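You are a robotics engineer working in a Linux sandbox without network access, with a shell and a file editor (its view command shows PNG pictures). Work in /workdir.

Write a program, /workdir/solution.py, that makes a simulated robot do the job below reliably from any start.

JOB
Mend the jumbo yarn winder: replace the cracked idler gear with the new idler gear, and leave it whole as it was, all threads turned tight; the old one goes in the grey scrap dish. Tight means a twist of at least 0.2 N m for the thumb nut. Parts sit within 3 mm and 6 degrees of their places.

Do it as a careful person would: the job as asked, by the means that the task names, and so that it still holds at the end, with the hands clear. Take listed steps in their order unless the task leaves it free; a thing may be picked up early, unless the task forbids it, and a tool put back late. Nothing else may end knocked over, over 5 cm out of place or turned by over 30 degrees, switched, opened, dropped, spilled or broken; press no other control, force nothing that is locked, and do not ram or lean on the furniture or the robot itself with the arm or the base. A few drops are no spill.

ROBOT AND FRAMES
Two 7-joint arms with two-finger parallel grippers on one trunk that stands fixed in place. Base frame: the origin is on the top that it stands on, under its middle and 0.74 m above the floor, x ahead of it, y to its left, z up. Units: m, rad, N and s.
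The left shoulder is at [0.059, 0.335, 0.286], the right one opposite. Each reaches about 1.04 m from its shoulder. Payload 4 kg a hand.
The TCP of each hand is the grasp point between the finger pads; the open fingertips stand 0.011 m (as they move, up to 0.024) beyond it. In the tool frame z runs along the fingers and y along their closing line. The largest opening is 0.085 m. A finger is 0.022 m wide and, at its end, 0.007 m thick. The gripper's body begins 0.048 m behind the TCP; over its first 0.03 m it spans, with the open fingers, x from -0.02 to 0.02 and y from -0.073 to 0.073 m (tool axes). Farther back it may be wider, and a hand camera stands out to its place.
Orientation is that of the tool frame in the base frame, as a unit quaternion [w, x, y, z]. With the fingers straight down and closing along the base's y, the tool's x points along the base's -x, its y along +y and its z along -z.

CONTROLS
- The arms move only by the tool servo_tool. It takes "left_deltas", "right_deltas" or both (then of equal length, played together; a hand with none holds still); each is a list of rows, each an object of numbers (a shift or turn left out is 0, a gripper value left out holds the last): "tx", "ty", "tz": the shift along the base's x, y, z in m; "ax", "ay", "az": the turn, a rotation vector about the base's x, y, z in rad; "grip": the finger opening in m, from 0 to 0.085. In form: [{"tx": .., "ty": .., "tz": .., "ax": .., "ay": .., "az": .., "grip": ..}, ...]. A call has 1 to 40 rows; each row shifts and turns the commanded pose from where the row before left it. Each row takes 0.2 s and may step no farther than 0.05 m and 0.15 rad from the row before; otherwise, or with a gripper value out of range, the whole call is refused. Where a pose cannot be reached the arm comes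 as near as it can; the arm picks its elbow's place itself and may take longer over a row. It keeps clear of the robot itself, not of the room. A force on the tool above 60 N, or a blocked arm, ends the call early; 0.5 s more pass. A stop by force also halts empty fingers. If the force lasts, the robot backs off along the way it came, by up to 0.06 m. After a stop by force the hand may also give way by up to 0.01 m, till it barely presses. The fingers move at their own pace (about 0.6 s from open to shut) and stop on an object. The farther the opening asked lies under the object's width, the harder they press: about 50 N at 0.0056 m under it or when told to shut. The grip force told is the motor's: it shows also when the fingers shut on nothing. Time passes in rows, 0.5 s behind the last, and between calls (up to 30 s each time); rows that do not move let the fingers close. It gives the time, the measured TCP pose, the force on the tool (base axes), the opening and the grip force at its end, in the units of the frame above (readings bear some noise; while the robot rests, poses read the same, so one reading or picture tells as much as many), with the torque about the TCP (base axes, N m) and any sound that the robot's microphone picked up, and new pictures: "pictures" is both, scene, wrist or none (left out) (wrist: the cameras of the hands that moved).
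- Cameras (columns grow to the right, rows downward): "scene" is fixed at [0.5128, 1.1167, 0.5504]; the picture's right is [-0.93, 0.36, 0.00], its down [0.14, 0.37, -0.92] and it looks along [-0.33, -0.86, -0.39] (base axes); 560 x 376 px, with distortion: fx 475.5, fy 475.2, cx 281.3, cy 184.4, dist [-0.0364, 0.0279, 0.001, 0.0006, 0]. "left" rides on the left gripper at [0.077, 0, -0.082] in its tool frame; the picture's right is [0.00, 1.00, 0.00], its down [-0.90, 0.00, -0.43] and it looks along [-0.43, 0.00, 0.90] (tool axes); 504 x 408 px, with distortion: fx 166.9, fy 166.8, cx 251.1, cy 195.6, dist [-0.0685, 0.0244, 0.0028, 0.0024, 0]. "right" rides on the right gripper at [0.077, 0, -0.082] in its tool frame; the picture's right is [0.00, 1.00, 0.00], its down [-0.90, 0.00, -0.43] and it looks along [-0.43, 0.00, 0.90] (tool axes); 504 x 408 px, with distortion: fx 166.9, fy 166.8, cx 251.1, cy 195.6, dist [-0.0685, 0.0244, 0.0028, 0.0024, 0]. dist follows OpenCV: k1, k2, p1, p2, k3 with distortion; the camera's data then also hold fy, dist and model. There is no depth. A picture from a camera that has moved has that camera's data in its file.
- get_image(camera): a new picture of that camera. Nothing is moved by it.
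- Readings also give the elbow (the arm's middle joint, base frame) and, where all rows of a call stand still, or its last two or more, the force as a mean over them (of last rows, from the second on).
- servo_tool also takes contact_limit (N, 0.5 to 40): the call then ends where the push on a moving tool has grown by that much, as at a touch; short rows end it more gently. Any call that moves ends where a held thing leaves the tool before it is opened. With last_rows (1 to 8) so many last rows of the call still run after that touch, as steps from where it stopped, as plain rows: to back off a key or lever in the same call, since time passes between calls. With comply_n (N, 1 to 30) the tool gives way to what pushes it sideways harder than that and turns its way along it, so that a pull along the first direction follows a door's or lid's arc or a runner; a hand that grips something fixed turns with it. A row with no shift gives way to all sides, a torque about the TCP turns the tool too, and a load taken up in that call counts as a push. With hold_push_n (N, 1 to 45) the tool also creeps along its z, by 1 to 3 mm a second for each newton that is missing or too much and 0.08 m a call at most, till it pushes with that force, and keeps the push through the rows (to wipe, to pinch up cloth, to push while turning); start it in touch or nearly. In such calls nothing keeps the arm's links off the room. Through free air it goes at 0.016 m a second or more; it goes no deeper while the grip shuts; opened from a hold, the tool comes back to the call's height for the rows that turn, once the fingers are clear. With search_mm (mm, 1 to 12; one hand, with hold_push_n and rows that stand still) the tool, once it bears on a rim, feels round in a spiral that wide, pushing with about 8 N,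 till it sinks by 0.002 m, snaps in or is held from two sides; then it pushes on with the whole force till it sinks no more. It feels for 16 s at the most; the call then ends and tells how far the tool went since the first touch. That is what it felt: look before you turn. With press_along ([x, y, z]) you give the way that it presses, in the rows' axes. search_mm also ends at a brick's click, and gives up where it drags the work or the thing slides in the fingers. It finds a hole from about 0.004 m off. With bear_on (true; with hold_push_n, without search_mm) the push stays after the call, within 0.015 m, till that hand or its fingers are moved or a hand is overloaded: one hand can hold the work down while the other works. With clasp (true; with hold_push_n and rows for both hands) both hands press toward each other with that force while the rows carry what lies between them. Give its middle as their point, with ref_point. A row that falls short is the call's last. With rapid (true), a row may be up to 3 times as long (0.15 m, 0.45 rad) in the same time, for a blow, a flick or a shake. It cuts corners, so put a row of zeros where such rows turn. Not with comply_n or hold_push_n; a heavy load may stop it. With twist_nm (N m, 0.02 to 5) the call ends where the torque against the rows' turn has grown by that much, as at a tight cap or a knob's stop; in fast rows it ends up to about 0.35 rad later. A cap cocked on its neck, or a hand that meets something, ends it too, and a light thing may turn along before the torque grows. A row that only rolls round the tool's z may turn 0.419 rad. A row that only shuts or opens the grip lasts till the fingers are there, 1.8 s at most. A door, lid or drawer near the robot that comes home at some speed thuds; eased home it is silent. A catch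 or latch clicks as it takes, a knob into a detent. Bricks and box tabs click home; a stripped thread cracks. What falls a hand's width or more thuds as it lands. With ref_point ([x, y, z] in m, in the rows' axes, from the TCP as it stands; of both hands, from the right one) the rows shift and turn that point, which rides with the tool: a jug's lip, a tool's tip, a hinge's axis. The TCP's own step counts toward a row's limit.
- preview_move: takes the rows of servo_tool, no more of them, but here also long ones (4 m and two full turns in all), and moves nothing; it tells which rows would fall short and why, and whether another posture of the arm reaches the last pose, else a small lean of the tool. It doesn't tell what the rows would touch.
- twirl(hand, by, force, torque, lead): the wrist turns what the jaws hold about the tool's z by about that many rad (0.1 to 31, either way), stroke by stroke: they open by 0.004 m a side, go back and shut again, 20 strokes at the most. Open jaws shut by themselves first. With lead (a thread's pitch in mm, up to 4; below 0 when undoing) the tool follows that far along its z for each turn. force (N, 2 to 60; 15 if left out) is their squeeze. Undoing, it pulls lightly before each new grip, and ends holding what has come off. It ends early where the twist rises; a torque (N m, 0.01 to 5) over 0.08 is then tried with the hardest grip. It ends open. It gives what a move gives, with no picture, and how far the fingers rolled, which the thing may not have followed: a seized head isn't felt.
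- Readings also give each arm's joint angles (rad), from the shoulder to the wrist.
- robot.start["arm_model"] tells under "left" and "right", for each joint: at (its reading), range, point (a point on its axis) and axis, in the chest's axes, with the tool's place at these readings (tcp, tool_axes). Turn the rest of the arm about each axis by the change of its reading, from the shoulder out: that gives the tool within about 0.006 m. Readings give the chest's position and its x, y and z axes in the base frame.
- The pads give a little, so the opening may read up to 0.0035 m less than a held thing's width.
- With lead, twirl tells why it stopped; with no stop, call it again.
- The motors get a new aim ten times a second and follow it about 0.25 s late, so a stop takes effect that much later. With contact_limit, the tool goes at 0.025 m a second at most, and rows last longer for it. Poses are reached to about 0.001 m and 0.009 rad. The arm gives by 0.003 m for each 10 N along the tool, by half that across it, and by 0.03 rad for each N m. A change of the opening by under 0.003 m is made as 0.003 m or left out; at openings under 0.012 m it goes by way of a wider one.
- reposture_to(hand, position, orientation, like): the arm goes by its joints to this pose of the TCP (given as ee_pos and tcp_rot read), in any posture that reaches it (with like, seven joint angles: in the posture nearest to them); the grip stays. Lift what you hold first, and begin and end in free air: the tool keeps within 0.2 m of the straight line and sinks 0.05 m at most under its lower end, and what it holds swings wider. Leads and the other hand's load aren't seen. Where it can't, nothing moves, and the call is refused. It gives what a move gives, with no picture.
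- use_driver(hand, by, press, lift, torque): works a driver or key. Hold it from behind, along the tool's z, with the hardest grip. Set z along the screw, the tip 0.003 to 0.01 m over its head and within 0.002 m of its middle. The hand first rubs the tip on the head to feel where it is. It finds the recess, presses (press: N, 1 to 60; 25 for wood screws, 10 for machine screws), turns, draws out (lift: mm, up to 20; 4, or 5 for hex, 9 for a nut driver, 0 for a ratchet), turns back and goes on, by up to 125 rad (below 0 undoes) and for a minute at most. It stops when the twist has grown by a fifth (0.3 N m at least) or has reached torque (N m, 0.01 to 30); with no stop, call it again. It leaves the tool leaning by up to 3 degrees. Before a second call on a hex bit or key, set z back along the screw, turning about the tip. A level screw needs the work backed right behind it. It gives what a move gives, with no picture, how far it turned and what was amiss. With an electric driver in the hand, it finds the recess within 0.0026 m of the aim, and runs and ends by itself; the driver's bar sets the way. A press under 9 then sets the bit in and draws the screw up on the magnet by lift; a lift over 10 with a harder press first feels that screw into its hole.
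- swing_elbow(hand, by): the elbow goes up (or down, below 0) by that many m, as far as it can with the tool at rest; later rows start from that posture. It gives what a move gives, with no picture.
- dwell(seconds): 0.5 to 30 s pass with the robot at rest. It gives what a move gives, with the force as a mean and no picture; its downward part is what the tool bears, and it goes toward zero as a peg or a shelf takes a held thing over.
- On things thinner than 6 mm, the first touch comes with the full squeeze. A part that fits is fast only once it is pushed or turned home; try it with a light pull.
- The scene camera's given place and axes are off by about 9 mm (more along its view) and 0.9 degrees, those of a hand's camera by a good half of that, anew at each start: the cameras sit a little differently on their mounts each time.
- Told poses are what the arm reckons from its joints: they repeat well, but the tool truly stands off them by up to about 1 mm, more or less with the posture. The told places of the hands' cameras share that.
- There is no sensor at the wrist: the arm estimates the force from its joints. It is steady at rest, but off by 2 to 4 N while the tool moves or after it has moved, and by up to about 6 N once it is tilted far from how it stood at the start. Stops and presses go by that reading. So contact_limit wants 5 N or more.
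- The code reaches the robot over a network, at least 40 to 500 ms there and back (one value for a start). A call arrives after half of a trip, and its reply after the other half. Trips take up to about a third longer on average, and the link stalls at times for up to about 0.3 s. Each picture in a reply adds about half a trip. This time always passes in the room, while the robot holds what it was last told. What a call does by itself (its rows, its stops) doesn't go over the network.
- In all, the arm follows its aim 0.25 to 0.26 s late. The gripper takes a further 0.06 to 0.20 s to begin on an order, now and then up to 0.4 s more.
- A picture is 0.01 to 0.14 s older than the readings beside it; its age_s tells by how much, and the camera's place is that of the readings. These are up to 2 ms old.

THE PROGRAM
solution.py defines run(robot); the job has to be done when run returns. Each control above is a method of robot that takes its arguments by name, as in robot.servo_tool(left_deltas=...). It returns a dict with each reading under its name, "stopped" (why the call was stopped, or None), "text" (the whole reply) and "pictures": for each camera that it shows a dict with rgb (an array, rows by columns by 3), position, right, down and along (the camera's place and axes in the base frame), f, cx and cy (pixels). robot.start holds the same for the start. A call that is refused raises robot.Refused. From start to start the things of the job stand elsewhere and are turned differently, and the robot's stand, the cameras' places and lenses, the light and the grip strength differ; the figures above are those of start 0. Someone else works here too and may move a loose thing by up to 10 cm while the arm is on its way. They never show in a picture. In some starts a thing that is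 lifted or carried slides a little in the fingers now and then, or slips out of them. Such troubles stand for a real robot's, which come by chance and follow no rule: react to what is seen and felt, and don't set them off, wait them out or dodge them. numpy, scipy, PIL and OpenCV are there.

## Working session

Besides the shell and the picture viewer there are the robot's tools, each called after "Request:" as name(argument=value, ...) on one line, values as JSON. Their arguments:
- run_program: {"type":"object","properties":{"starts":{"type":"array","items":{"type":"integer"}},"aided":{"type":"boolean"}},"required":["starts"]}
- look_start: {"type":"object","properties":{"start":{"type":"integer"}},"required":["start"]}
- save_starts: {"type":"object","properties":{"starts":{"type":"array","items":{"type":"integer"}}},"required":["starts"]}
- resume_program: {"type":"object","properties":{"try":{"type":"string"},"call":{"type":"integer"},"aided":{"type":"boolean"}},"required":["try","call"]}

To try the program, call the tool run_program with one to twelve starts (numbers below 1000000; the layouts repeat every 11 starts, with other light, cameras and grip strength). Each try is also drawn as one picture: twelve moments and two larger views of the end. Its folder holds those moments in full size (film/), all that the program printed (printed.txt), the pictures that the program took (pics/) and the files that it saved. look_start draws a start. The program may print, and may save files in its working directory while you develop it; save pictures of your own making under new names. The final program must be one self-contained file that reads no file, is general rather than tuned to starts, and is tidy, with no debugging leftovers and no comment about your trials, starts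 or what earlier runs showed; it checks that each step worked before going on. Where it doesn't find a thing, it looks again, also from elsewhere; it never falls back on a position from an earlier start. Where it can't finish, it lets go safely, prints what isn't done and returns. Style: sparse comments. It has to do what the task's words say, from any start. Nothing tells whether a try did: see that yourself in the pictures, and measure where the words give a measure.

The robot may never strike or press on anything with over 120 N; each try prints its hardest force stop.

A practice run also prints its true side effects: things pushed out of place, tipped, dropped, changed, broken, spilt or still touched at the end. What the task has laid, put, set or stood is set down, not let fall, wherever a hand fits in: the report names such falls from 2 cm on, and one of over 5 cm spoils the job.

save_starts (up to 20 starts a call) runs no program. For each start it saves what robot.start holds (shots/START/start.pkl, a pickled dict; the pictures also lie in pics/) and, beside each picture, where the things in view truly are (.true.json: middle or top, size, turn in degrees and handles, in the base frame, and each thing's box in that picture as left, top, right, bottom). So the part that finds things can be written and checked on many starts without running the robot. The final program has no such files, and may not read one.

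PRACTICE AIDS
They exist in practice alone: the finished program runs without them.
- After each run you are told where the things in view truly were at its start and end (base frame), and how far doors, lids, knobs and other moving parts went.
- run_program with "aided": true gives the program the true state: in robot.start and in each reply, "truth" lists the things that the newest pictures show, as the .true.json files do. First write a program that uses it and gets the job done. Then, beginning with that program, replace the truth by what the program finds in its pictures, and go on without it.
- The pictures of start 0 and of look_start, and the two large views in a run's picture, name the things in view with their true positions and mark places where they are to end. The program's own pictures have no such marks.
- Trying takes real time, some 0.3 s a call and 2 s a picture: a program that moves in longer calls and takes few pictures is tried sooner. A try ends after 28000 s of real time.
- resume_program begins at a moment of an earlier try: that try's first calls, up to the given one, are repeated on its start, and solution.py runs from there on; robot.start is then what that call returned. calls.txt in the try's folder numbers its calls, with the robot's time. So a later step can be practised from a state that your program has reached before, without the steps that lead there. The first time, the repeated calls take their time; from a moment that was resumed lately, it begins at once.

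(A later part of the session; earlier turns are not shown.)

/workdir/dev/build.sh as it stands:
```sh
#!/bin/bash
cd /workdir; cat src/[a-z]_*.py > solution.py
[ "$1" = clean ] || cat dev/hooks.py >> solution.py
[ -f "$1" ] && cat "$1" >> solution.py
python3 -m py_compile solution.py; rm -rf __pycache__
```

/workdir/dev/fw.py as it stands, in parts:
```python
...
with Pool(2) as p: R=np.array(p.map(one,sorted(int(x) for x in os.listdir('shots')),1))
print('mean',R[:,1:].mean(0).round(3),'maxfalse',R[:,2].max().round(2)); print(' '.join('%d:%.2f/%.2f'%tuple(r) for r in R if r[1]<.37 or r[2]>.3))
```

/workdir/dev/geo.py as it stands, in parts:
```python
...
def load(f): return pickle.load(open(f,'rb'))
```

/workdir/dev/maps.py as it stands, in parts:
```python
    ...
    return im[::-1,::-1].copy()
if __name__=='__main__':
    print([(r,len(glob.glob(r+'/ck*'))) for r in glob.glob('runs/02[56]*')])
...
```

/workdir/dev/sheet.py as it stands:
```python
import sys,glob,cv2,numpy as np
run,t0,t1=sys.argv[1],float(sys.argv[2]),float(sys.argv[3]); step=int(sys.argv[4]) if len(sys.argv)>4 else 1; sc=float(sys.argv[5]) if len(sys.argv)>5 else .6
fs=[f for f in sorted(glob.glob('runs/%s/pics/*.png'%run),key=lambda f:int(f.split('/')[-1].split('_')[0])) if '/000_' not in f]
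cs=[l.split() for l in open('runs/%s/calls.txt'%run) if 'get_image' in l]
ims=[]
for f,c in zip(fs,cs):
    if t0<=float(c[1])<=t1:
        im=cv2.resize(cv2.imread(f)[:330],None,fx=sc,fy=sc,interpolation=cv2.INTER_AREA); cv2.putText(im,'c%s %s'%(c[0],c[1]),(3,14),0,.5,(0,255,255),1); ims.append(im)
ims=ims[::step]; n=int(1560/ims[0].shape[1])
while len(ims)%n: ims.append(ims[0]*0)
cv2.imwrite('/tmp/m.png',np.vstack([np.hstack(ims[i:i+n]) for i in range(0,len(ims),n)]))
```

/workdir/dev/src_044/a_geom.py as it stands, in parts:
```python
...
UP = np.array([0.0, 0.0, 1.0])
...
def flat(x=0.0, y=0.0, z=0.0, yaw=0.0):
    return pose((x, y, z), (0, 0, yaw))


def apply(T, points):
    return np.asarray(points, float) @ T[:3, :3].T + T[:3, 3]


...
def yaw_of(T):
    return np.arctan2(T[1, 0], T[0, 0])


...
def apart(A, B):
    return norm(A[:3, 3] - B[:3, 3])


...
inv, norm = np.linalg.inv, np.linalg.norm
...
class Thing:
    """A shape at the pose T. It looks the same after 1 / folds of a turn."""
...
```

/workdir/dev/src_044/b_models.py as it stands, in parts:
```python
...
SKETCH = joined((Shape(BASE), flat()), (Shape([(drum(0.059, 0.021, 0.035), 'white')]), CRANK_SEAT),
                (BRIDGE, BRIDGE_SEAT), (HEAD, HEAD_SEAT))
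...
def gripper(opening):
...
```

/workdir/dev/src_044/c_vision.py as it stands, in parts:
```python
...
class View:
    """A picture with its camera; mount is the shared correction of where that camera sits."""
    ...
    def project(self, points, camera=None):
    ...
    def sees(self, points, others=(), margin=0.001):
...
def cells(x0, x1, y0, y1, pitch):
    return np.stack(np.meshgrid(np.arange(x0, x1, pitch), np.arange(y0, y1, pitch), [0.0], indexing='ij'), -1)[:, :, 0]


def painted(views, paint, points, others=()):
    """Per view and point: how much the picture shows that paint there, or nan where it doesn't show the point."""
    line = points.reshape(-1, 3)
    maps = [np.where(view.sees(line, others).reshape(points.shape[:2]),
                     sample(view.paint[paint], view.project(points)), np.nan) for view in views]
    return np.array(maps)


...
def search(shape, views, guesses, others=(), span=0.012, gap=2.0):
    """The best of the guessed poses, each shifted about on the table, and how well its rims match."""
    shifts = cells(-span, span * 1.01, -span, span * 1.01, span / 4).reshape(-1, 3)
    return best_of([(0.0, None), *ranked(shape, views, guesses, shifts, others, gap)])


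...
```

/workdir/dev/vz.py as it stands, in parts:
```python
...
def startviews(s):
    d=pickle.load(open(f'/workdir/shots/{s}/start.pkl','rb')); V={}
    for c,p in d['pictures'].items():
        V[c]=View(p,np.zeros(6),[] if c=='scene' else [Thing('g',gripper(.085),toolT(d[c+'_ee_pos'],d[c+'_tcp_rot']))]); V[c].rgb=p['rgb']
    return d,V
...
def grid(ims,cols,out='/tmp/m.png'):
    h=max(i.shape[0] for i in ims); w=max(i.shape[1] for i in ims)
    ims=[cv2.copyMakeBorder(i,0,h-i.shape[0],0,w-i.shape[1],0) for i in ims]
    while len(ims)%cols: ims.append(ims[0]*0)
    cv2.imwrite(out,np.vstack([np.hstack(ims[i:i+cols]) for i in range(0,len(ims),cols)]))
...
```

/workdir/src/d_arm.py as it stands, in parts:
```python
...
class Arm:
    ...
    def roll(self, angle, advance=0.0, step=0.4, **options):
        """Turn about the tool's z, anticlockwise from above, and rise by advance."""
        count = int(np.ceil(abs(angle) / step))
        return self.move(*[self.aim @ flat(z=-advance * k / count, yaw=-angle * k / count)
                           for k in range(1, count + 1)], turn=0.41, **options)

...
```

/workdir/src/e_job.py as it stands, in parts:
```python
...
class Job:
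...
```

```bash
cd /workdir && cat > dev/gl.py <<'E'
from vz import *
import json
def trueT(s):
    k=s%11; return flat(.26,-.429,0,-np.pi/4) if k==1 else flat(.47,.187,0,np.pi/2) if k in(3,5,7,10) else flat(.22,.537,0,np.pi/2)
if __name__=='__main__':
    R=[]
    for s in sorted(int(x) for x in os.listdir('shots')):
        d,V=startviews(s); T=trueT(s); pts=apply(T,cells(-.2,.17,-.1,.1,.01).reshape(-1,3)+.018*UP); out=[]
        for c in ('left','right','scene'):
            v=V[c]; ok=v.sees(pts); uv=v.project(pts[ok]).round().astype(int)
            out.append((ok.mean(),(v.rgb[uv[:,1],uv[:,0]].min(1)>235).mean() if ok.any() else 0,c))
        hand=max(out[:2]); R.append((hand[1],out[2][1],s,hand[2]))
    R.sort(reverse=True); print(len(R)); print(' '.join('%d:%.2f/%.2f'%(r[2],r[0],r[1]) for r in R[:40]))
    ims=[]
    for r in R[:24]:
        d,V=startviews(r[2]); v=V[r[3]]; c=np.clip(v.project(apply(trueT(r[2]),(-.05,0,0))),(125,85),v.size-(125,85)).astype(int)
        im=v.rgb[c[1]-85:c[1]+85,c[0]-125:c[0]+125,::-1].copy(); cv2.putText(im,'%d %.2f'%(r[2],r[0]),(3,14),0,.5,(255,0,255),2); ims.append(im)
    grid(ims,6)
E
dev/py dev/gl.py
```

```text
211
2002:0.39/0.43 2001:0.36/0.51 2010:0.16/0.00 2045:0.14/0.27 218:0.13/0.05 2068:0.11/0.06 6:0.11/0.00 321:0.11/0.00 204:0.11/0.01 207:0.11/0.04 2065:0.10/0.00 2050:0.10/0.00 26:0.10/0.00 2051:0.09/0.00 2049:0.09/0.00 2016:0.09/0.00 216:0.09/0.00 2015:0.09/0.01 326:0.09/0.01 2044:0.09/0.00 312:0.09/0.04 200:0.09/0.04 301:0.09/0.00 2033:0.08/0.02 11:0.08/0.00 2072:0.08/0.00 302:0.08/0.01 4:0.07/0.01 31:0.07/0.00 2067:0.07/0.26 2008:0.07/0.04 2026:0.07/0.00 20:0.07/0.01 2047:0.06/0.00 211:0.06/0.04 2057:0.06/0.00 43:0.06/0.00 2079:0.06/0.00 2066:0.06/0.00 2062:0.06/0.03
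```

View /tmp/m.png

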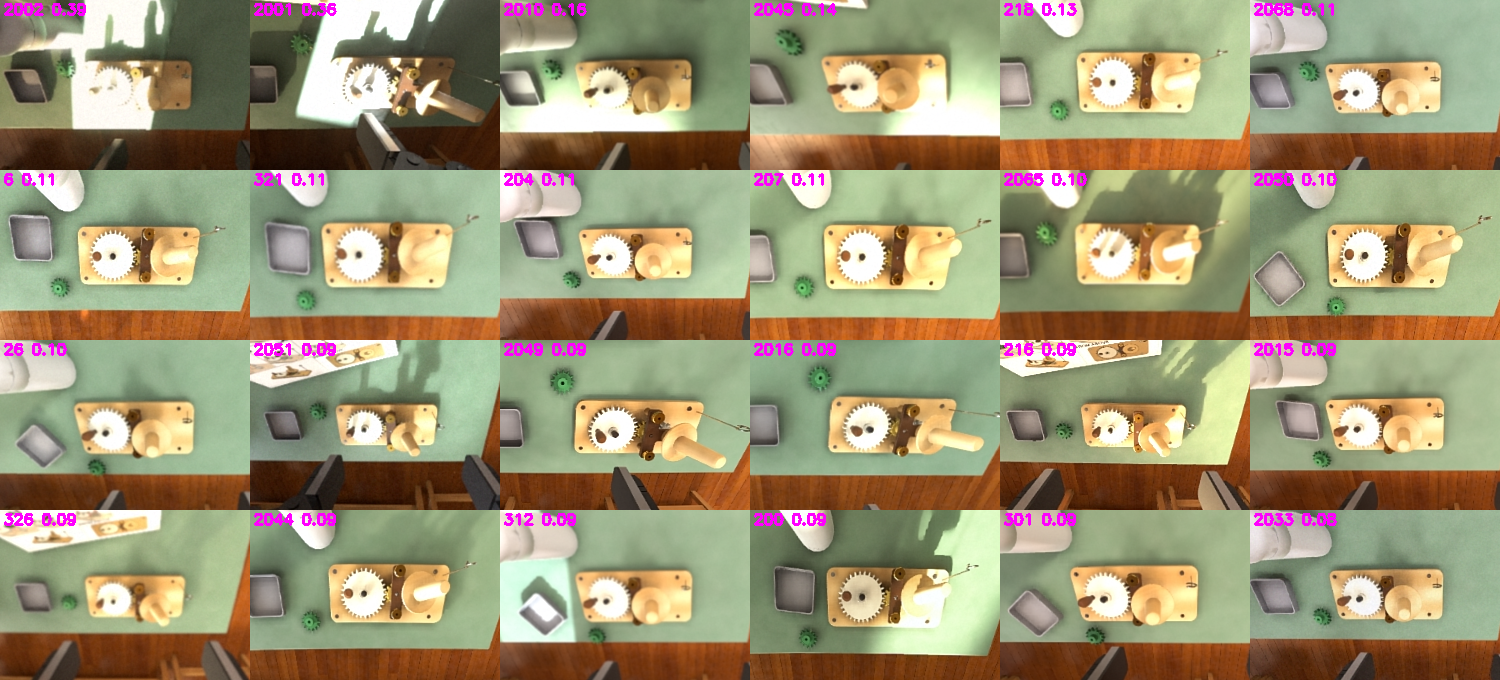

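```bash
cd /workdir && cp -r src dev/src_056 && cat > dev/x_true.py <<'E'

def _fw(self):
    c = [x for x in self.robot.start['truth'] if x['name'] == 'crank wheel'][0]['centre']
    return min([flat(.26,-.429,0,-np.pi/4), flat(.47,.187,0,np.pi/2), flat(.22,.537,0,np.pi/2)], key=lambda T: norm(T[:3,3]-c))
Job.find_winder = _fw
E
dev/build.sh dev/x_true.py
```

```text
(no output)
```

Request:
run_program(starts=[2001,2002], aided=true)

```text
start 2001: the program ran to its end; ended at 948 s after 432 calls; force stops 0; side effects: none; picture: runs/062_start2001/film.png
truly, at the start (base frame, m): crank wheel middle [0.47, 0.1, 0.054], turned 90.0 degrees; spindle gear middle [0.47, 0.233, 0.05], turned 108.0 degrees; idler gear middle [0.363, -0.069, 0.014], turned -135.0 degrees; gear bridge middle [0.47, 0.211, 0.055], turned 90.0 degrees; winding head middle [0.47, 0.234, 0.125], turned 108.0 degrees; axle cap middle [0.47, 0.1, 0.051], turned 90.0 degrees; thumb nut middle [0.52, 0.187, 0.068], turned 90.0 degrees; thumb nut middle [0.42, 0.187, 0.068], turned 90.0 degrees; cracked idler gear middle [0.468, 0.187, 0.035], turned 90.0 degrees; grey scrap dish top [0.47, -0.19, 0.003], turned 90.0 degrees; winder leaflet middle [0.177, -0.051, 0.133], turned 85.0 degrees; grey scrap dish middle [0.47, -0.19, 0.011], turned 90.0 degrees
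truly, at the end (base frame, m): crank wheel middle [0.47, 0.1, 0.054], turned 90.0 degrees; idler gear middle [0.47, 0.187, 0.035], turned -160.0 degrees; gear bridge middle [0.47, 0.211, 0.055], turned 90.0 degrees; winding head middle [0.47, 0.234, 0.125], turned 109.0 degrees; axle cap middle [0.47, 0.1, 0.051], turned 90.0 degrees; thumb nut middle [0.52, 0.187, 0.068], turned -141.0 degrees; thumb nut middle [0.42, 0.187, 0.068], turned -167.0 degrees; cracked idler gear middle [0.469, -0.19, 0.018], turned 84.0 degrees; grey scrap dish top [0.47, -0.19, 0.003], turned 90.0 degrees; grey scrap dish middle [0.47, -0.19, 0.011], turned 90.0 degrees; winder leaflet middle [0.177, -0.051, 0.133], turned 85.0 degrees; folded orange t-shirt middle [0.454, -0.493, 0.052], turned 90.0 degrees; folded orange t-shirt middle [0.452, -0.5, 0.031], turned 91.0 degrees; folded orange t-shirt middle [0.464, -0.494, 0.01], turned 89.0 degrees
t 946.6 looks 58

start 2002: the program ran to its end; ended at 914 s after 443 calls; force stops 0; side effects: none; picture: runs/062_start2002/film.png
truly, at the start (base frame, m): crank wheel middle [0.22, 0.45, 0.054], turned 90.0 degrees; spindle gear middle [0.22, 0.583, 0.05], turned 108.0 degrees; idler gear middle [0.165, 0.298, 0.014], turned -140.0 degrees; gear bridge middle [0.22, 0.561, 0.055], turned 90.0 degrees; winding head middle [0.22, 0.584, 0.125], turned 108.0 degrees; axle cap middle [0.22, 0.45, 0.051], turned 90.0 degrees; thumb nut middle [0.27, 0.537, 0.068], turned 90.0 degrees; thumb nut middle [0.17, 0.537, 0.068], turned 90.0 degrees; cracked idler gear middle [0.218, 0.537, 0.035], turned 90.0 degrees; grey scrap dish top [0.22, 0.16, 0.003], turned 90.0 degrees; folded orange t-shirt middle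 [0.204, -0.143, 0.052], turned 90.0 degrees
truly, at the end (base frame, m): crank wheel middle [0.22, 0.45, 0.054], turned 90.0 degrees; spindle gear middle [0.22, 0.583, 0.05], turned 107.0 degrees; idler gear middle [0.22, 0.537, 0.035], turned 60.0 degrees; gear bridge middle [0.22, 0.561, 0.055], turned 90.0 degrees; winding head middle [0.22, 0.584, 0.125], turned 106.0 degrees; axle cap middle [0.22, 0.45, 0.051], turned 90.0 degrees; thumb nut middle [0.27, 0.537, 0.068], turned -142.0 degrees; thumb nut middle [0.17, 0.537, 0.068], turned -152.0 degrees; cracked idler gear middle [0.219, 0.167, 0.018], turned 83.0 degrees; grey scrap dish top [0.22, 0.16, 0.003], turned 90.0 degrees; grey scrap dish middle [0.22, 0.16, 0.011], turned 90.0 degrees; folded orange t-shirt middle [0.204, -0.143, 0.052], turned 90.0 degrees; folded orange t-shirt middle [0.202, -0.15, 0.031], turned 91.0 degrees; folded orange t-shirt middle [0.214, -0.144, 0.01], turned 89.0 degrees; winder leaflet middle [-0.19, 0.371, 0.133], turned 86.0 degrees
t 912.9 looks 64
```

```bash
cd /workdir && for r in 2001 2002; do grep -E "fit |OFF|!!" runs/062_start$r/log.txt | awk '{s=-1; for(i=1;i<=NF;i++) if($i=="share") s=$(i+1); if (s<0.7) print}' | cut -c1-190 | head -24; echo; done; dev/py dev/sheet.py 062_start2002 0 1000 2 .5
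```

```text
  28.1 c13     fit winder [v0,v1,v2,v3] (470.0 187.0 0.0 y90.0 t0.0) -> (470.0 186.4 0.0 y90.0 t0.0) share 0.58  mount [ 4.7  0.7  2.7 -0.9 10.3  9.8]
  28.1 c13       fit crank [v0,v1,v2,v3] (469.1 100.8 0.0 y91.5 t0.0) -> (469.1 100.8 -0.0 y91.1 t0.0) share 0.51 TRUE d=[-0.9  0.8  0.5] y90 t0 
  28.1 c13       fit frame [v0,v1,v2,v3] (470.0 186.4 0.0 y90.0 t0.0) -> (470.0 186.6 0.0 y90.0 t0.0) share 0.64  mount [ 5.5  1.   2.3 -0.3  8.8  8.7]
  28.1 c13         fit new gear [v0,v1,v2,v3] (97.4 -402.1 0.0 y6.9 t0.0) -> (95.6 -401.6 0.0 y7.5 t0.0) share 0.38 TRUE d=[-267.  -332.5    1. ] y-135 t0 
  28.1 c13         fit new gear [v0,v1,v2,v3] (216.3 277.2 0.0 y6.9 t0.0) -> (214.1 277.7 0.0 y5.2 t0.0) share 0.30 TRUE d=[-148.5  346.7    1. ] y-135 t0 
  28.1 c13         fit scrap dish [v0,v1,v2,v3] (467.9 -190.9 0.0 y86.6 t0.0) -> (465.9 -186.5 -0.0 y89.8 t0.0) share 0.67  
  49.5 c20         fit frame [v0,v1,v2,v3,v4,..] (470.0 186.6 0.0 y90.0 t0.0) -> (470.1 186.5 0.0 y89.9 t0.0) share 0.63  mount [ 5.8  0.8  2.1 -1.1  7.5  9.6]
  49.5 c20         fit winding head [v0,v1,v2,v3,v4,..] (471.1 234.1 63.0 y113.5 t0.0) -> (470.9 233.2 63.1 y114.1 t0.0) share 0.65 TRUE d=[ 0.4  0.1 -0.3] y108 t0 
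  49.5 c20         fit winding head [v0,v1,v2,v3,v4,..] (470.1 233.1 63.0 y114.1 t0.0) -> (470.2 231.9 63.4 y113.1 t0.7) share 0.68 TRUE d=[ 0.  -0.4 -0.1] y108 t0 
  57.1 c23           fit winding head [v6] (470.1 233.1 63.0 y114.1 t0.0) -> (470.1 232.9 63.0 y111.7 t0.0) share 0.65 TRUE d=[-0.3 -0.2 -0.5] y108 t0 
  89.6 c42         # OFF scrap dish  [ 4.1 -3.5  0. ] tool [ 4.6 -2.9 -0. ] tilt 0 believed 0 v11
 100.4 c48       fit frame [v10,v11,v12,v13] (470.1 186.5 0.0 y89.9 t0.0) -> (470.1 186.7 0.0 y90.1 t0.0) share 0.66  mount [ 3.6  0.6  1.6 -1.5 13.3  9.4]
 100.4 c48       fit crank [v10,v11,v12,v13] (469.2 101.1 0.0 y89.7 t0.0) -> (469.6 100.6 -0.0 y90.8 t0.0) share 0.46 TRUE d=[-0.4  0.6  0.5] y90 t0 
 100.4 c48       fit spindle [v10,v11,v12,v13] (469.6 232.3 -0.0 y109.7 t0.0) -> (469.6 232.3 -0.0 y108.6 t0.0) share 0.64 TRUE d=[-0.4 -0.7  0.5] y108 t0 
 100.4 c48       fit cracked gear [v10,v11,v12,v13] (470.4 187.7 21.0 y76.2 t0.0) -> (470.4 187.7 21.0 y76.4 t0.0) share 0.32 TRUE d=[2.5 1.  0.9] y90 t0 
 243.2 c101           fit thumb nut [v16] (339.8 285.2 0.0 y46.4 t0.0) -> (339.4 286.5 -0.0 y46.4 t0.0) share 0.60 TRUE d=[-0.6 -0.5 -0. ] y177 t0 
 357.9 c148         fit thumb nut [v18] (361.5 379.0 24.0 y90.6 t18.1) -> (361.5 379.2 24.9 y90.9 t16.0) share 0.69 TRUE d=[-1.3  1.3  3.6] y-134 t1 
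 366.2 c153           fit thumb nut [v19] (365.3 375.3 0.0 y91.9 t0.0) -> (364.8 375.8 -0.0 y92.4 t0.0) share 0.63 TRUE d=[-0.2 -0.2 -0. ] y-134 t0 
 405.4 c173           fit cracked gear [v24] (470.1 186.7 21.0 y76.4 t0.0) -> (470.1 186.7 21.0 y77.5 t0.0) share 0.25 TRUE d=[2.2 0.  1. ] y90 t0 
 410.6 c177         fit cracked gear [v25] (469.7 186.5 20.7 y76.3 t0.0) -> (469.6 186.5 20.7 y74.7 t0.0) share 0.35 TRUE d=[ 1.6 -0.2  0.7] y90 t0 
 422.3 c182       fit cracked gear [v26] (465.4 -187.4 41.8 y68.9 t0.1) -> (465.4 -187.4 41.8 y69.0 t0.1) share 0.29 TRUE d=[ 1.5 -0.1  0.7] y84 t0 
 422.3 c182       fit cracked gear [v26] (463.8 -181.1 41.9 y68.9 t6.1) -> (463.9 -181.3 41.9 y68.1 t5.7) share 0.42 TRUE d=[-0.5  4.5  0.8] y84 t0 
 422.3 c183           fit scrap dish [v27] (465.9 -186.5 0.0 y3.9 t0.0) -> (468.0 -187.3 0.0 y4.7 t0.0) share 0.53 TRUE d=[-2.   2.7  0. ] y90 t0 
 422.3 c183           fit scrap dish [v27] (326.2 -121.9 0.0 y59.0 t0.0) -> (325.8 -121.2 0.0 y61.7 t0.0) share 0.21 TRUE d=[-144.2   68.8    0. ] y90 t0 

  26.4 c12     fit winder [v0,v1,v2,v3] (220.0 537.0 0.0 y90.0 t0.0) -> (219.7 537.1 0.0 y90.0 t0.0) share 0.51  mount [ -0.4   6.2 -14.7   5.6   0.3  -5.8]
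  26.4 c12       fit crank [v0,v1,v2,v3] (218.6 451.5 0.0 y90.0 t0.0) -> (218.9 451.4 0.0 y90.7 t0.0) share 0.44 TRUE d=[-1.1  1.4  0.5] y90 t0 
  26.4 c12       fit frame [v0,v1,v2,v3] (219.7 537.1 0.0 y90.0 t0.0) -> (219.7 537.3 0.0 y90.0 t0.0) share 0.56  mount [ -0.4   5.2 -15.2   2.8   0.1  -5.7]
  26.4 c12         fit new gear [v0,v1,v2,v3] (167.3 301.0 0.0 y0.0 t0.0) -> (164.4 298.3 0.0 y3.4 t0.0) share 0.55 TRUE d=[-0.3  0.3  1. ] y-140 t0 
  26.4 c12         fit scrap dish [v0,v1,v2,v3] (211.8 165.2 0.0 y0.0 t0.0) -> (214.4 164.8 -0.0 y0.2 t0.0) share 0.52  
  26.4 c12         fit scrap dish [v0,v1,v2,v3] (272.7 -106.1 0.0 y70.8 t0.0) -> (272.0 -105.0 -0.0 y67.3 t0.0) share 0.48  
  43.7 c18         fit frame [v0,v1,v2,v3,v4,..] (219.7 537.3 0.0 y90.0 t0.0) -> (219.6 537.4 0.0 y89.9 t0.0) share 0.56  mount [  0.6   5.4 -15.9   2.4  -1.8  -7.2]
  43.7 c18         fit winding head [v0,v1,v2,v3,v4,..] (220.7 585.0 63.0 y119.2 t0.0) -> (220.3 584.4 63.0 y112.5 t0.0) share 0.50 TRUE d=[-0.1  1.4 -0.5] y108 t0 
  43.7 c18         fit winding head [v0,v1,v2,v3,v4,..] (219.7 584.0 63.0 y112.5 t0.0) -> (219.4 582.1 61.4 y111.5 t1.2) share 0.62 TRUE d=[-0.1  0.1 -2.1] y108 t0 
  53.7 c22           fit winding head [v6] (219.7 584.0 63.0 y112.5 t0.0) -> (219.8 583.6 62.9 y107.9 t0.0) share 0.62 TRUE d=[-0.6  0.6 -0.6] y108 t0 
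  66.5 c30         fit winding head [v8] (59.5 628.3 22.2 y132.6 t5.8) -> (58.4 629.3 22.1 y132.6 t3.4) share 0.55 TRUE d=[-0.6 -1.2  1.4] y133 t0 
  79.4 c37         # OFF scrap dish  [ 5.6 -4.8  0. ] tool [ 5.4 -5.   0. ] tilt 0 believed 0 v10
  94.6 c46       fit frame [v10,v11,v12,v13] (219.6 537.4 0.0 y89.9 t0.0) -> (219.8 537.3 0.0 y90.1 t0.0) share 0.62  mount [  0.7   5.9 -16.7   2.9  -1.6  -8.8]
  94.6 c46       fit crank [v10,v11,v12,v13] (218.9 451.2 0.0 y90.9 t0.0) -> (219.6 450.7 -0.0 y90.2 t0.0) share 0.46 TRUE d=[-0.4  0.7  0.5] y90 t0 
  94.6 c46       fit spindle [v10,v11,v12,v13] (220.0 583.4 -0.0 y108.2 t0.0) -> (220.0 583.4 -0.0 y108.9 t0.0) share 0.61 TRUE d=[-0.   0.4  0.5] y108 t0 
  94.6 c46       fit cracked gear [v10,v11,v12,v13] (218.8 538.3 21.0 y83.2 t0.0) -> (218.8 538.3 21.0 y83.2 t0.0) share 0.41 TRUE d=[0.8 1.6 0.9] y90 t0 
 202.8 c91         fit thumb nut [v14] (269.5 537.6 74.0 y89.9 t0.1) -> (270.0 537.6 74.0 y89.9 t0.1) share 0.50 TRUE d=[ 0.   0.6 -1. ] y-137 t0 
 383.2 c174           fit cracked gear [v24] (219.8 537.3 21.0 y83.2 t0.0) -> (219.8 537.3 21.0 y82.2 t0.0) share 0.30 TRUE d=[1.8 0.6 1. ] y90 t0 
 388.2 c178         fit cracked gear [v25] (220.1 536.8 20.6 y83.4 t0.1) -> (220.1 536.2 20.6 y83.4 t0.1) share 0.47 TRUE d=[ 2.1 -0.4  0.5] y90 t0 
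 398.8 c182       fit cracked gear [v26] (213.9 165.3 43.2 y76.2 t2.2) -> (213.9 165.4 43.2 y76.7 t2.2) share 0.47 TRUE d=[ 1.4 -0.7  1.1] y83 t2 
 398.8 c182       fit cracked gear [v26] (219.6 178.0 37.2 y75.3 t25.1) -> (219.6 178.8 37.5 y76.8 t25.8) share 0.40 TRUE d=[ 5.7  6.7 -5.9] y83 t2 
 407.0 c188       # OFF scrap dish  [ 0.1 -6.3 -0.2] tool [ 6.1 -1.5  0. ] tilt 0 believed 0 v28
 407.0 c189         fit cracked gear [v29] (219.6 166.7 3.0 y77.6 t0.0) -> (221.7 167.5 3.0 y83.6 t0.0) share 0.65 TRUE d=[ 2.7  0.8 -0. ] y83 t0 
 414.7 c192       fit crank [v30] (218.9 451.2 0.0 y90.2 t0.0) -> (219.3 450.7 0.0 y89.7 t0.0) share 0.48 TRUE d=[-0.7  0.7  0.5] y90 t0 
```

View /tmp/m.png

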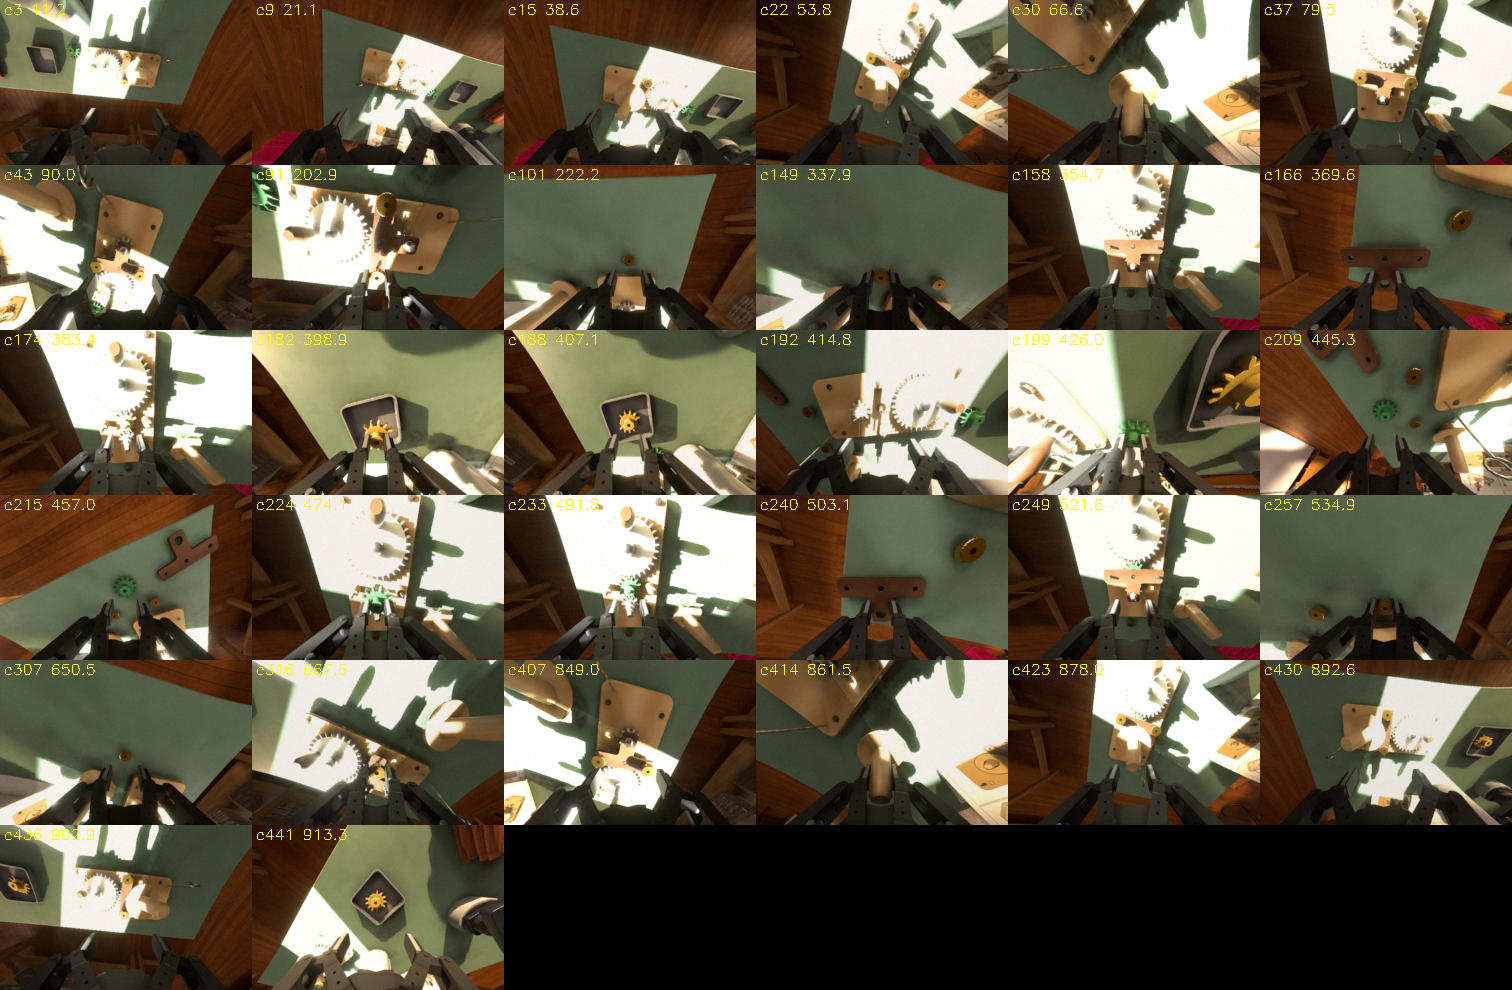

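```bash
cd /workdir && cat > dev/fw2.py <<'E'
from vz import *
from gl import trueT
import types,json
from PIL import Image
from multiprocessing import Pool
def plate_poses(views):
    grid=cells(-.6,1.2,-.9,.9,.01)
    wood,bare,table=(painted(views,p,grid+.012*UP) for p in ('wood','bare','table'))
    inside,outside=(np.nansum(m,0)/(np.isfinite(m).sum(0)+.5) for m in (wood*(1-bare),table))
    rim=np.vstack([np.linspace(a,b,n,endpoint=False) for a,b,n in (((-.18,-.075),(.148,-.075),16),((.148,-.075),(.148,.075),8),((.148,.075),(-.18,.075),16),((-.18,.075),(-.18,-.075),8))])
    rim=np.c_[rim,0*rim[:,0]]; mid=np.array([-.017,0,0]); W=[]
    yaws=np.arange(36)*np.pi/18
    for yaw in yaws:
        a,b=((apply(flat(yaw=yaw),(rim-mid)*(1+s*.015/np.array([.165,.075,1]))+mid)[:,:2]/.01).round().astype(int) for s in (-1,1))
        W.append(np.mean([np.roll(inside,-p,(0,1))*np.roll(outside,-q,(0,1)) for p,q in zip(a,b)],0))
    W=np.array(W)
    from scipy.ndimage import maximum_filter
    pk=np.argwhere((W>=maximum_filter(W,(5,7,7),mode='wrap'))&(W>.01)); pk=pk[np.argsort(-W[tuple(pk.T)])]
    return [(W[k,i,j],flat(*grid[i,j],yaws[k])) for k,i,j in pk]
def extra(j,run,fs):
    out=[]
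    for f in fs:
        p=json.load(open('runs/%s/pics/%s.json'%(run,f))); p['rgb']=np.array(Image.open('runs/%s/pics/%s.png'%(run,f)).convert('RGB')); a=j.arms['right' in f]
        v=View(p,a.mount); v.blockers.append(Thing('hand',gripper(.085),v.told@a.camera_to_tool)); out.append(v)
    return out
def one(s):
    fs=None
    if isinstance(s,tuple): s,fs=s
    d=pickle.load(open(f'shots/{s}/start.pkl','rb')); j=Job(types.SimpleNamespace(start=d)); views=j.first_views
    if fs: views=extra(j,'056_start%d'%s,fs)
    true=trueT(s); t=time.time()
    ok=lambda T:T is not None and apart(T,true)<.05 and abs(yaw_of(inv(true)@T))<.25
    P=plate_poses(views); rank=next((k for k,p in enumerate(P) if ok(p[1])),999); t1=time.time()-t
    R=[search(SKETCH,views,[T@flat(yaw=y) for y in (-.09,0,.09)],span=.024,gap=4) for _,T in P[:24]]
    return s,rank,max([a for a,T in P if ok(T)],default=0),max([a for a,T in P if apart(T,true)>.15],default=0),max([a for a,T in R if ok(T)],default=0),max([a for a,T in R if not ok(T)],default=0),t1,time.time()-t
if __name__=='__main__':
    cv2.setNumThreads(1)
    S=[(2001,['005_left','006_right']),(2002,['005_left','006_right']),(2002,['010_left','011_right'])]+sorted(int(x) for x in os.listdir('shots'))
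    with Pool(2) as p: R=np.array(p.map(one,S,1))
    print('mean',R[:,1:].mean(0).round(3)); print('\n'.join('%d: rank %d  %.2f/%.2f  search %.2f/%.2f'%tuple(r[:6]) for k,r in enumerate(R) if k<3 or r[1]>1 or r[4]<.37 or r[5]>.33))
E
dev/py dev/fw2.py
```

```text
mean [0.556 0.349 0.143 0.55  0.369 0.341 0.768]
2001: rank 0  0.23/0.12  search 0.35/0.33
2002: rank 2  0.12/0.11  search 0.30/0.31
2002: rank 0  0.21/0.04  search 0.35/0.29
0: rank 0  0.43/0.15  search 0.62/0.37
2: rank 1  0.34/0.07  search 0.58/0.35
3: rank 1  0.29/0.12  search 0.62/0.37
4: rank 1  0.43/0.19  search 0.59/0.37
5: rank 1  0.34/0.17  search 0.64/0.43
6: rank 0  0.40/0.13  search 0.66/0.44
7: rank 1  0.37/0.11  search 0.65/0.41
8: rank 1  0.34/0.17  search 0.68/0.43
9: rank 0  0.44/0.08  search 0.62/0.35
10: rank 1  0.38/0.17  search 0.61/0.41
11: rank 1  0.39/0.12  search 0.59/0.46
13: rank 1  0.31/0.14  search 0.64/0.42
14: rank 1  0.32/0.15  search 0.44/0.33
15: rank 1  0.41/0.12  search 0.62/0.33
16: rank 0  0.41/0.13  search 0.58/0.38
18: rank 0  0.41/0.18  search 0.65/0.39
19: rank 1  0.40/0.12  search 0.54/0.39
20: rank 1  0.35/0.16  search 0.51/0.34
21: rank 1  0.42/0.20  search 0.68/0.44
22: rank 1  0.40/0.10  search 0.63/0.34
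23: rank 0  0.33/0.12  search 0.53/0.35
24: rank 1  0.26/0.12  search 0.54/0.38
25: rank 1  0.32/0.17  search 0.58/0.39
27: rank 1  0.35/0.14  search 0.50/0.35
28: rank 0  0.39/0.12  search 0.54/0.34
29: rank 1  0.33/0.10  search 0.53/0.35
30: rank 0  0.28/0.07  search 0.44/0.37
31: rank 1  0.26/0.14  search 0.44/0.36
32: rank 0  0.36/0.13  search 0.51/0.38
33: rank 1  0.34/0.10  search 0.47/0.38
35: rank 1  0.33/0.15  search 0.62/0.45
36: rank 1  0.25/0.17  search 0.50/0.34
38: rank 0  0.31/0.14  search 0.50/0.34
39: rank 0  0.38/0.23  search 0.64/0.34
40: rank 1  0.38/0.15  search 0.62/0.42
41: rank 0  0.44/0.19  search 0.63/0.39
42: rank 1  0.42/0.20  search 0.66/0.37
43: rank 1  0.36/0.11  search 0.64/0.41
46: rank 1  0.32/0.12  search 0.51/0.39
47: rank 1  0.38/0.19  search 0.59/0.42
48: rank 1  0.27/0.10  search 0.54/0.34
49: rank 1  0.30/0.13  search 0.55/0.36
200: rank 1  0.22/0.07  search 0.49/0.34
201: rank 0  0.38/0.18  search 0.64/0.43
202: rank 1  0.37/0.14  search 0.48/0.37
203: rank 0  0.35/0.18  search 0.58/0.37
204: rank 1  0.39/0.12  search 0.62/0.37
205: rank 1  0.31/0.13  search 0.57/0.35
206: rank 1  0.40/0.11  search 0.61/0.47
207: rank 1  0.33/0.15  search 0.44/0.34
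208: rank 1  0.40/0.15  search 0.64/0.44
209: rank 1  0.38/0.19  search 0.66/0.36
210: rank 1  0.33/0.18  search 0.49/0.33
211: rank 1  0.28/0.13  search 0.67/0.42
214: rank 1  0.34/0.18  search 0.70/0.37
215: rank 0  0.45/0.19  search 0.65/0.37
216: rank 1  0.37/0.19  search 0.68/0.46
217: rank 0  0.45/0.14  search 0.63/0.40
219: rank 1  0.32/0.19  search 0.59/0.35
300: rank 0  0.34/0.12  search 0.61/0.40
301: rank 1  0.36/0.16  search 0.60/0.44
302: rank 1  0.30/0.14  search 0.66/0.39
303: rank 0  0.41/0.20  search 0.50/0.34
304: rank 0  0.36/0.11  search 0.52/0.34
305: rank 0  0.40/0.11  search 0.62/0.35
306: rank 0  0.27/0.11  search 0.47/0.35
307: rank 0  0.42/0.13  search 0.61/0.44
308: rank 1  0.47/0.13  search 0.65/0.36
310: rank 1  0.33/0.12  search 0.62/0.37
311: rank 0  0.39/0.14  search 0.63/0.45
312: rank 0  0.33/0.15  search 0.46/0.35
313: rank 1  0.36/0.19  search 0.56/0.39
314: rank 1  0.42/0.11  search 0.66/0.38
316: rank 1  0.43/0.16  search 0.70/0.49
317: rank 0  0.37/0.16  search 0.55/0.40
319: rank 0  0.39/0.20  search 0.62/0.38
320: rank 0  0.34/0.17  search 0.36/0.27
321: rank 1  0.39/0.13  search 0.65/0.45
322: rank 1  0.37/0.18  search 0.51/0.40
323: rank 0  0.41/0.15  search 0.57/0.34
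326: rank 1  0.37/0.17  search 0.57/0.38
328: rank 0  0.37/0.18  search 0.59/0.36
329: rank 1  0.31/0.19  search 0.64/0.39
330: rank 1  0.38/0.18  search 0.63/0.46
332: rank 0  0.27/0.12  search 0.56/0.40
333: rank 1  0.35/0.12  search 0.67/0.40
334: rank 1  0.37/0.17  search 0.49/0.37
335: rank 0  0.37/0.18  search 0.58/0.38
337: rank 0  0.37/0.19  search 0.62/0.36
338: rank 0  0.42/0.20  search 0.58/0.34
339: rank 1  0.35/0.14  search 0.55/0.43
2000: rank 0  0.33/0.11  search 0.45/0.36
2001: rank 0  0.16/0.09  search 0.33/0.28
2002: rank 0  0.24/0.14  search 0.33/0.27
2003: rank 0  0.34/0.14  search 0.55/0.34
2004: rank 0  0.42/0.08  search 0.53/0.40
2006: rank 1  0.31/0.09  search 0.44/0.41
2007: rank 0  0.42/0.14  search 0.59/0.40
2008: rank 0  0.46/0.16  search 0.64/0.37
2009: rank 1  0.27/0.14  search 0.55/0.36
2010: rank 1  0.23/0.08  search 0.34/0.27
2011: rank 1  0.42/0.19  search 0.69/0.43
2015: rank 0  0.31/0.18  search 0.49/0.37
2016: rank 1  0.36/0.13  search 0.71/0.45
2017: rank 1  0.34/0.10  search 0.63/0.35
2018: rank 1  0.35/0.20  search 0.64/0.44
2020: rank 1  0.38/0.18  search 0.50/0.38
2021: rank 1  0.45/0.09  search 0.59/0.48
2022: rank 1  0.27/0.11  search 0.36/0.27
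2023: rank 1  0.44/0.15  search 0.54/0.41
2024: rank 1  0.39/0.09  search 0.63/0.46
2026: rank 0  0.31/0.08  search 0.50/0.38
2027: rank 1  0.30/0.13  search 0.58/0.40
2029: rank 0  0.40/0.17  search 0.65/0.38
2031: rank 0  0.37/0.16  search 0.67/0.42
2032: rank 1  0.41/0.19  search 0.68/0.37
2034: rank 1  0.41/0.21  search 0.70/0.44
2035: rank 0  0.40/0.17  search 0.60/0.37
2037: rank 0  0.34/0.19  search 0.50/0.36
2038: rank 0  0.37/0.22  search 0.56/0.38
2039: rank 0  0.33/0.07  search 0.51/0.36
2040: rank 1  0.36/0.13  search 0.63/0.39
2041: rank 0  0.43/0.17  search 0.61/0.41
2042: rank 0  0.36/0.14  search 0.55/0.35
2044: rank 1  0.41/0.08  search 0.65/0.40
2045: rank 1  0.30/0.12  search 0.62/0.39
2046: rank 1  0.37/0.11  search 0.63/0.42
2047: rank 0  0.34/0.14  search 0.64/0.39
2048: rank 0  0.30/0.11  search 0.63/0.44
2049: rank 0  0.37/0.13  search 0.54/0.36
2050: rank 0  0.38/0.16  search 0.64/0.47
2052: rank 0  0.37/0.09  search 0.54/0.41
2053: rank 1  0.36/0.13  search 0.55/0.40
2054: rank 1  0.31/0.14  search 0.42/0.34
2055: rank 1  0.39/0.09  search 0.52/0.39
2056: rank 0  0.35/0.18  search 0.54/0.38
2059: rank 0  0.38/0.16  search 0.55/0.40
2060: rank 1  0.35/0.13  search 0.64/0.42
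2061: rank 1  0.29/0.16  search 0.46/0.38
2062: rank 0  0.34/0.14  search 0.65/0.39
2065: rank 1  0.36/0.10  search 0.49/0.39
2066: rank 1  0.33/0.18  search 0.67/0.45
2067: rank 1  0.25/0.17  search 0.44/0.34
2069: rank 0  0.30/0.11  search 0.50/0.34
2070: rank 1  0.27/0.10  search 0.45/0.34
2071: rank 1  0.32/0.19  search 0.63/0.41
2072: rank 0  0.39/0.18  search 0.69/0.50
2073: rank 0  0.37/0.15  search 0.55/0.40
2074: rank 0  0.42/0.17  search 0.58/0.36
2075: rank 0  0.38/0.16  search 0.60/0.41
2076: rank 0  0.45/0.16  search 0.64/0.38
2078: rank 0  0.45/0.15  search 0.66/0.47
2081: rank 1  0.43/0.18  search 0.54/0.44
2082: rank 0  0.34/0.11  search 0.59/0.39
2084: rank 0  0.36/0.15  search 0.52/0.34
2085: rank 1  0.41/0.17  search 0.53/0.38
2086: rank 0  0.33/0.17  search 0.63/0.41
2087: rank 1  0.42/0.20  search 0.63/0.40
2088: rank 1  0.31/0.14  search 0.44/0.38
2089: rank 1  0.39/0.10  search 0.52/0.41
2090: rank 0  0.35/0.15  search 0.58/0.33
2092: rank 0  0.25/0.08  search 0.53/0.36
2093: rank 1  0.40/0.20  search 0.62/0.43
2094: rank 1  0.32/0.16  search 0.48/0.38
2095: rank 0  0.38/0.14  search 0.59/0.35
2096: rank 0  0.41/0.13  search 0.55/0.37
2097: rank 1  0.42/0.17  search 0.56/0.40
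2098: rank 0  0.39/0.18  search 0.59/0.36
2099: rank 1  0.37/0.13  search 0.67/0.42
```

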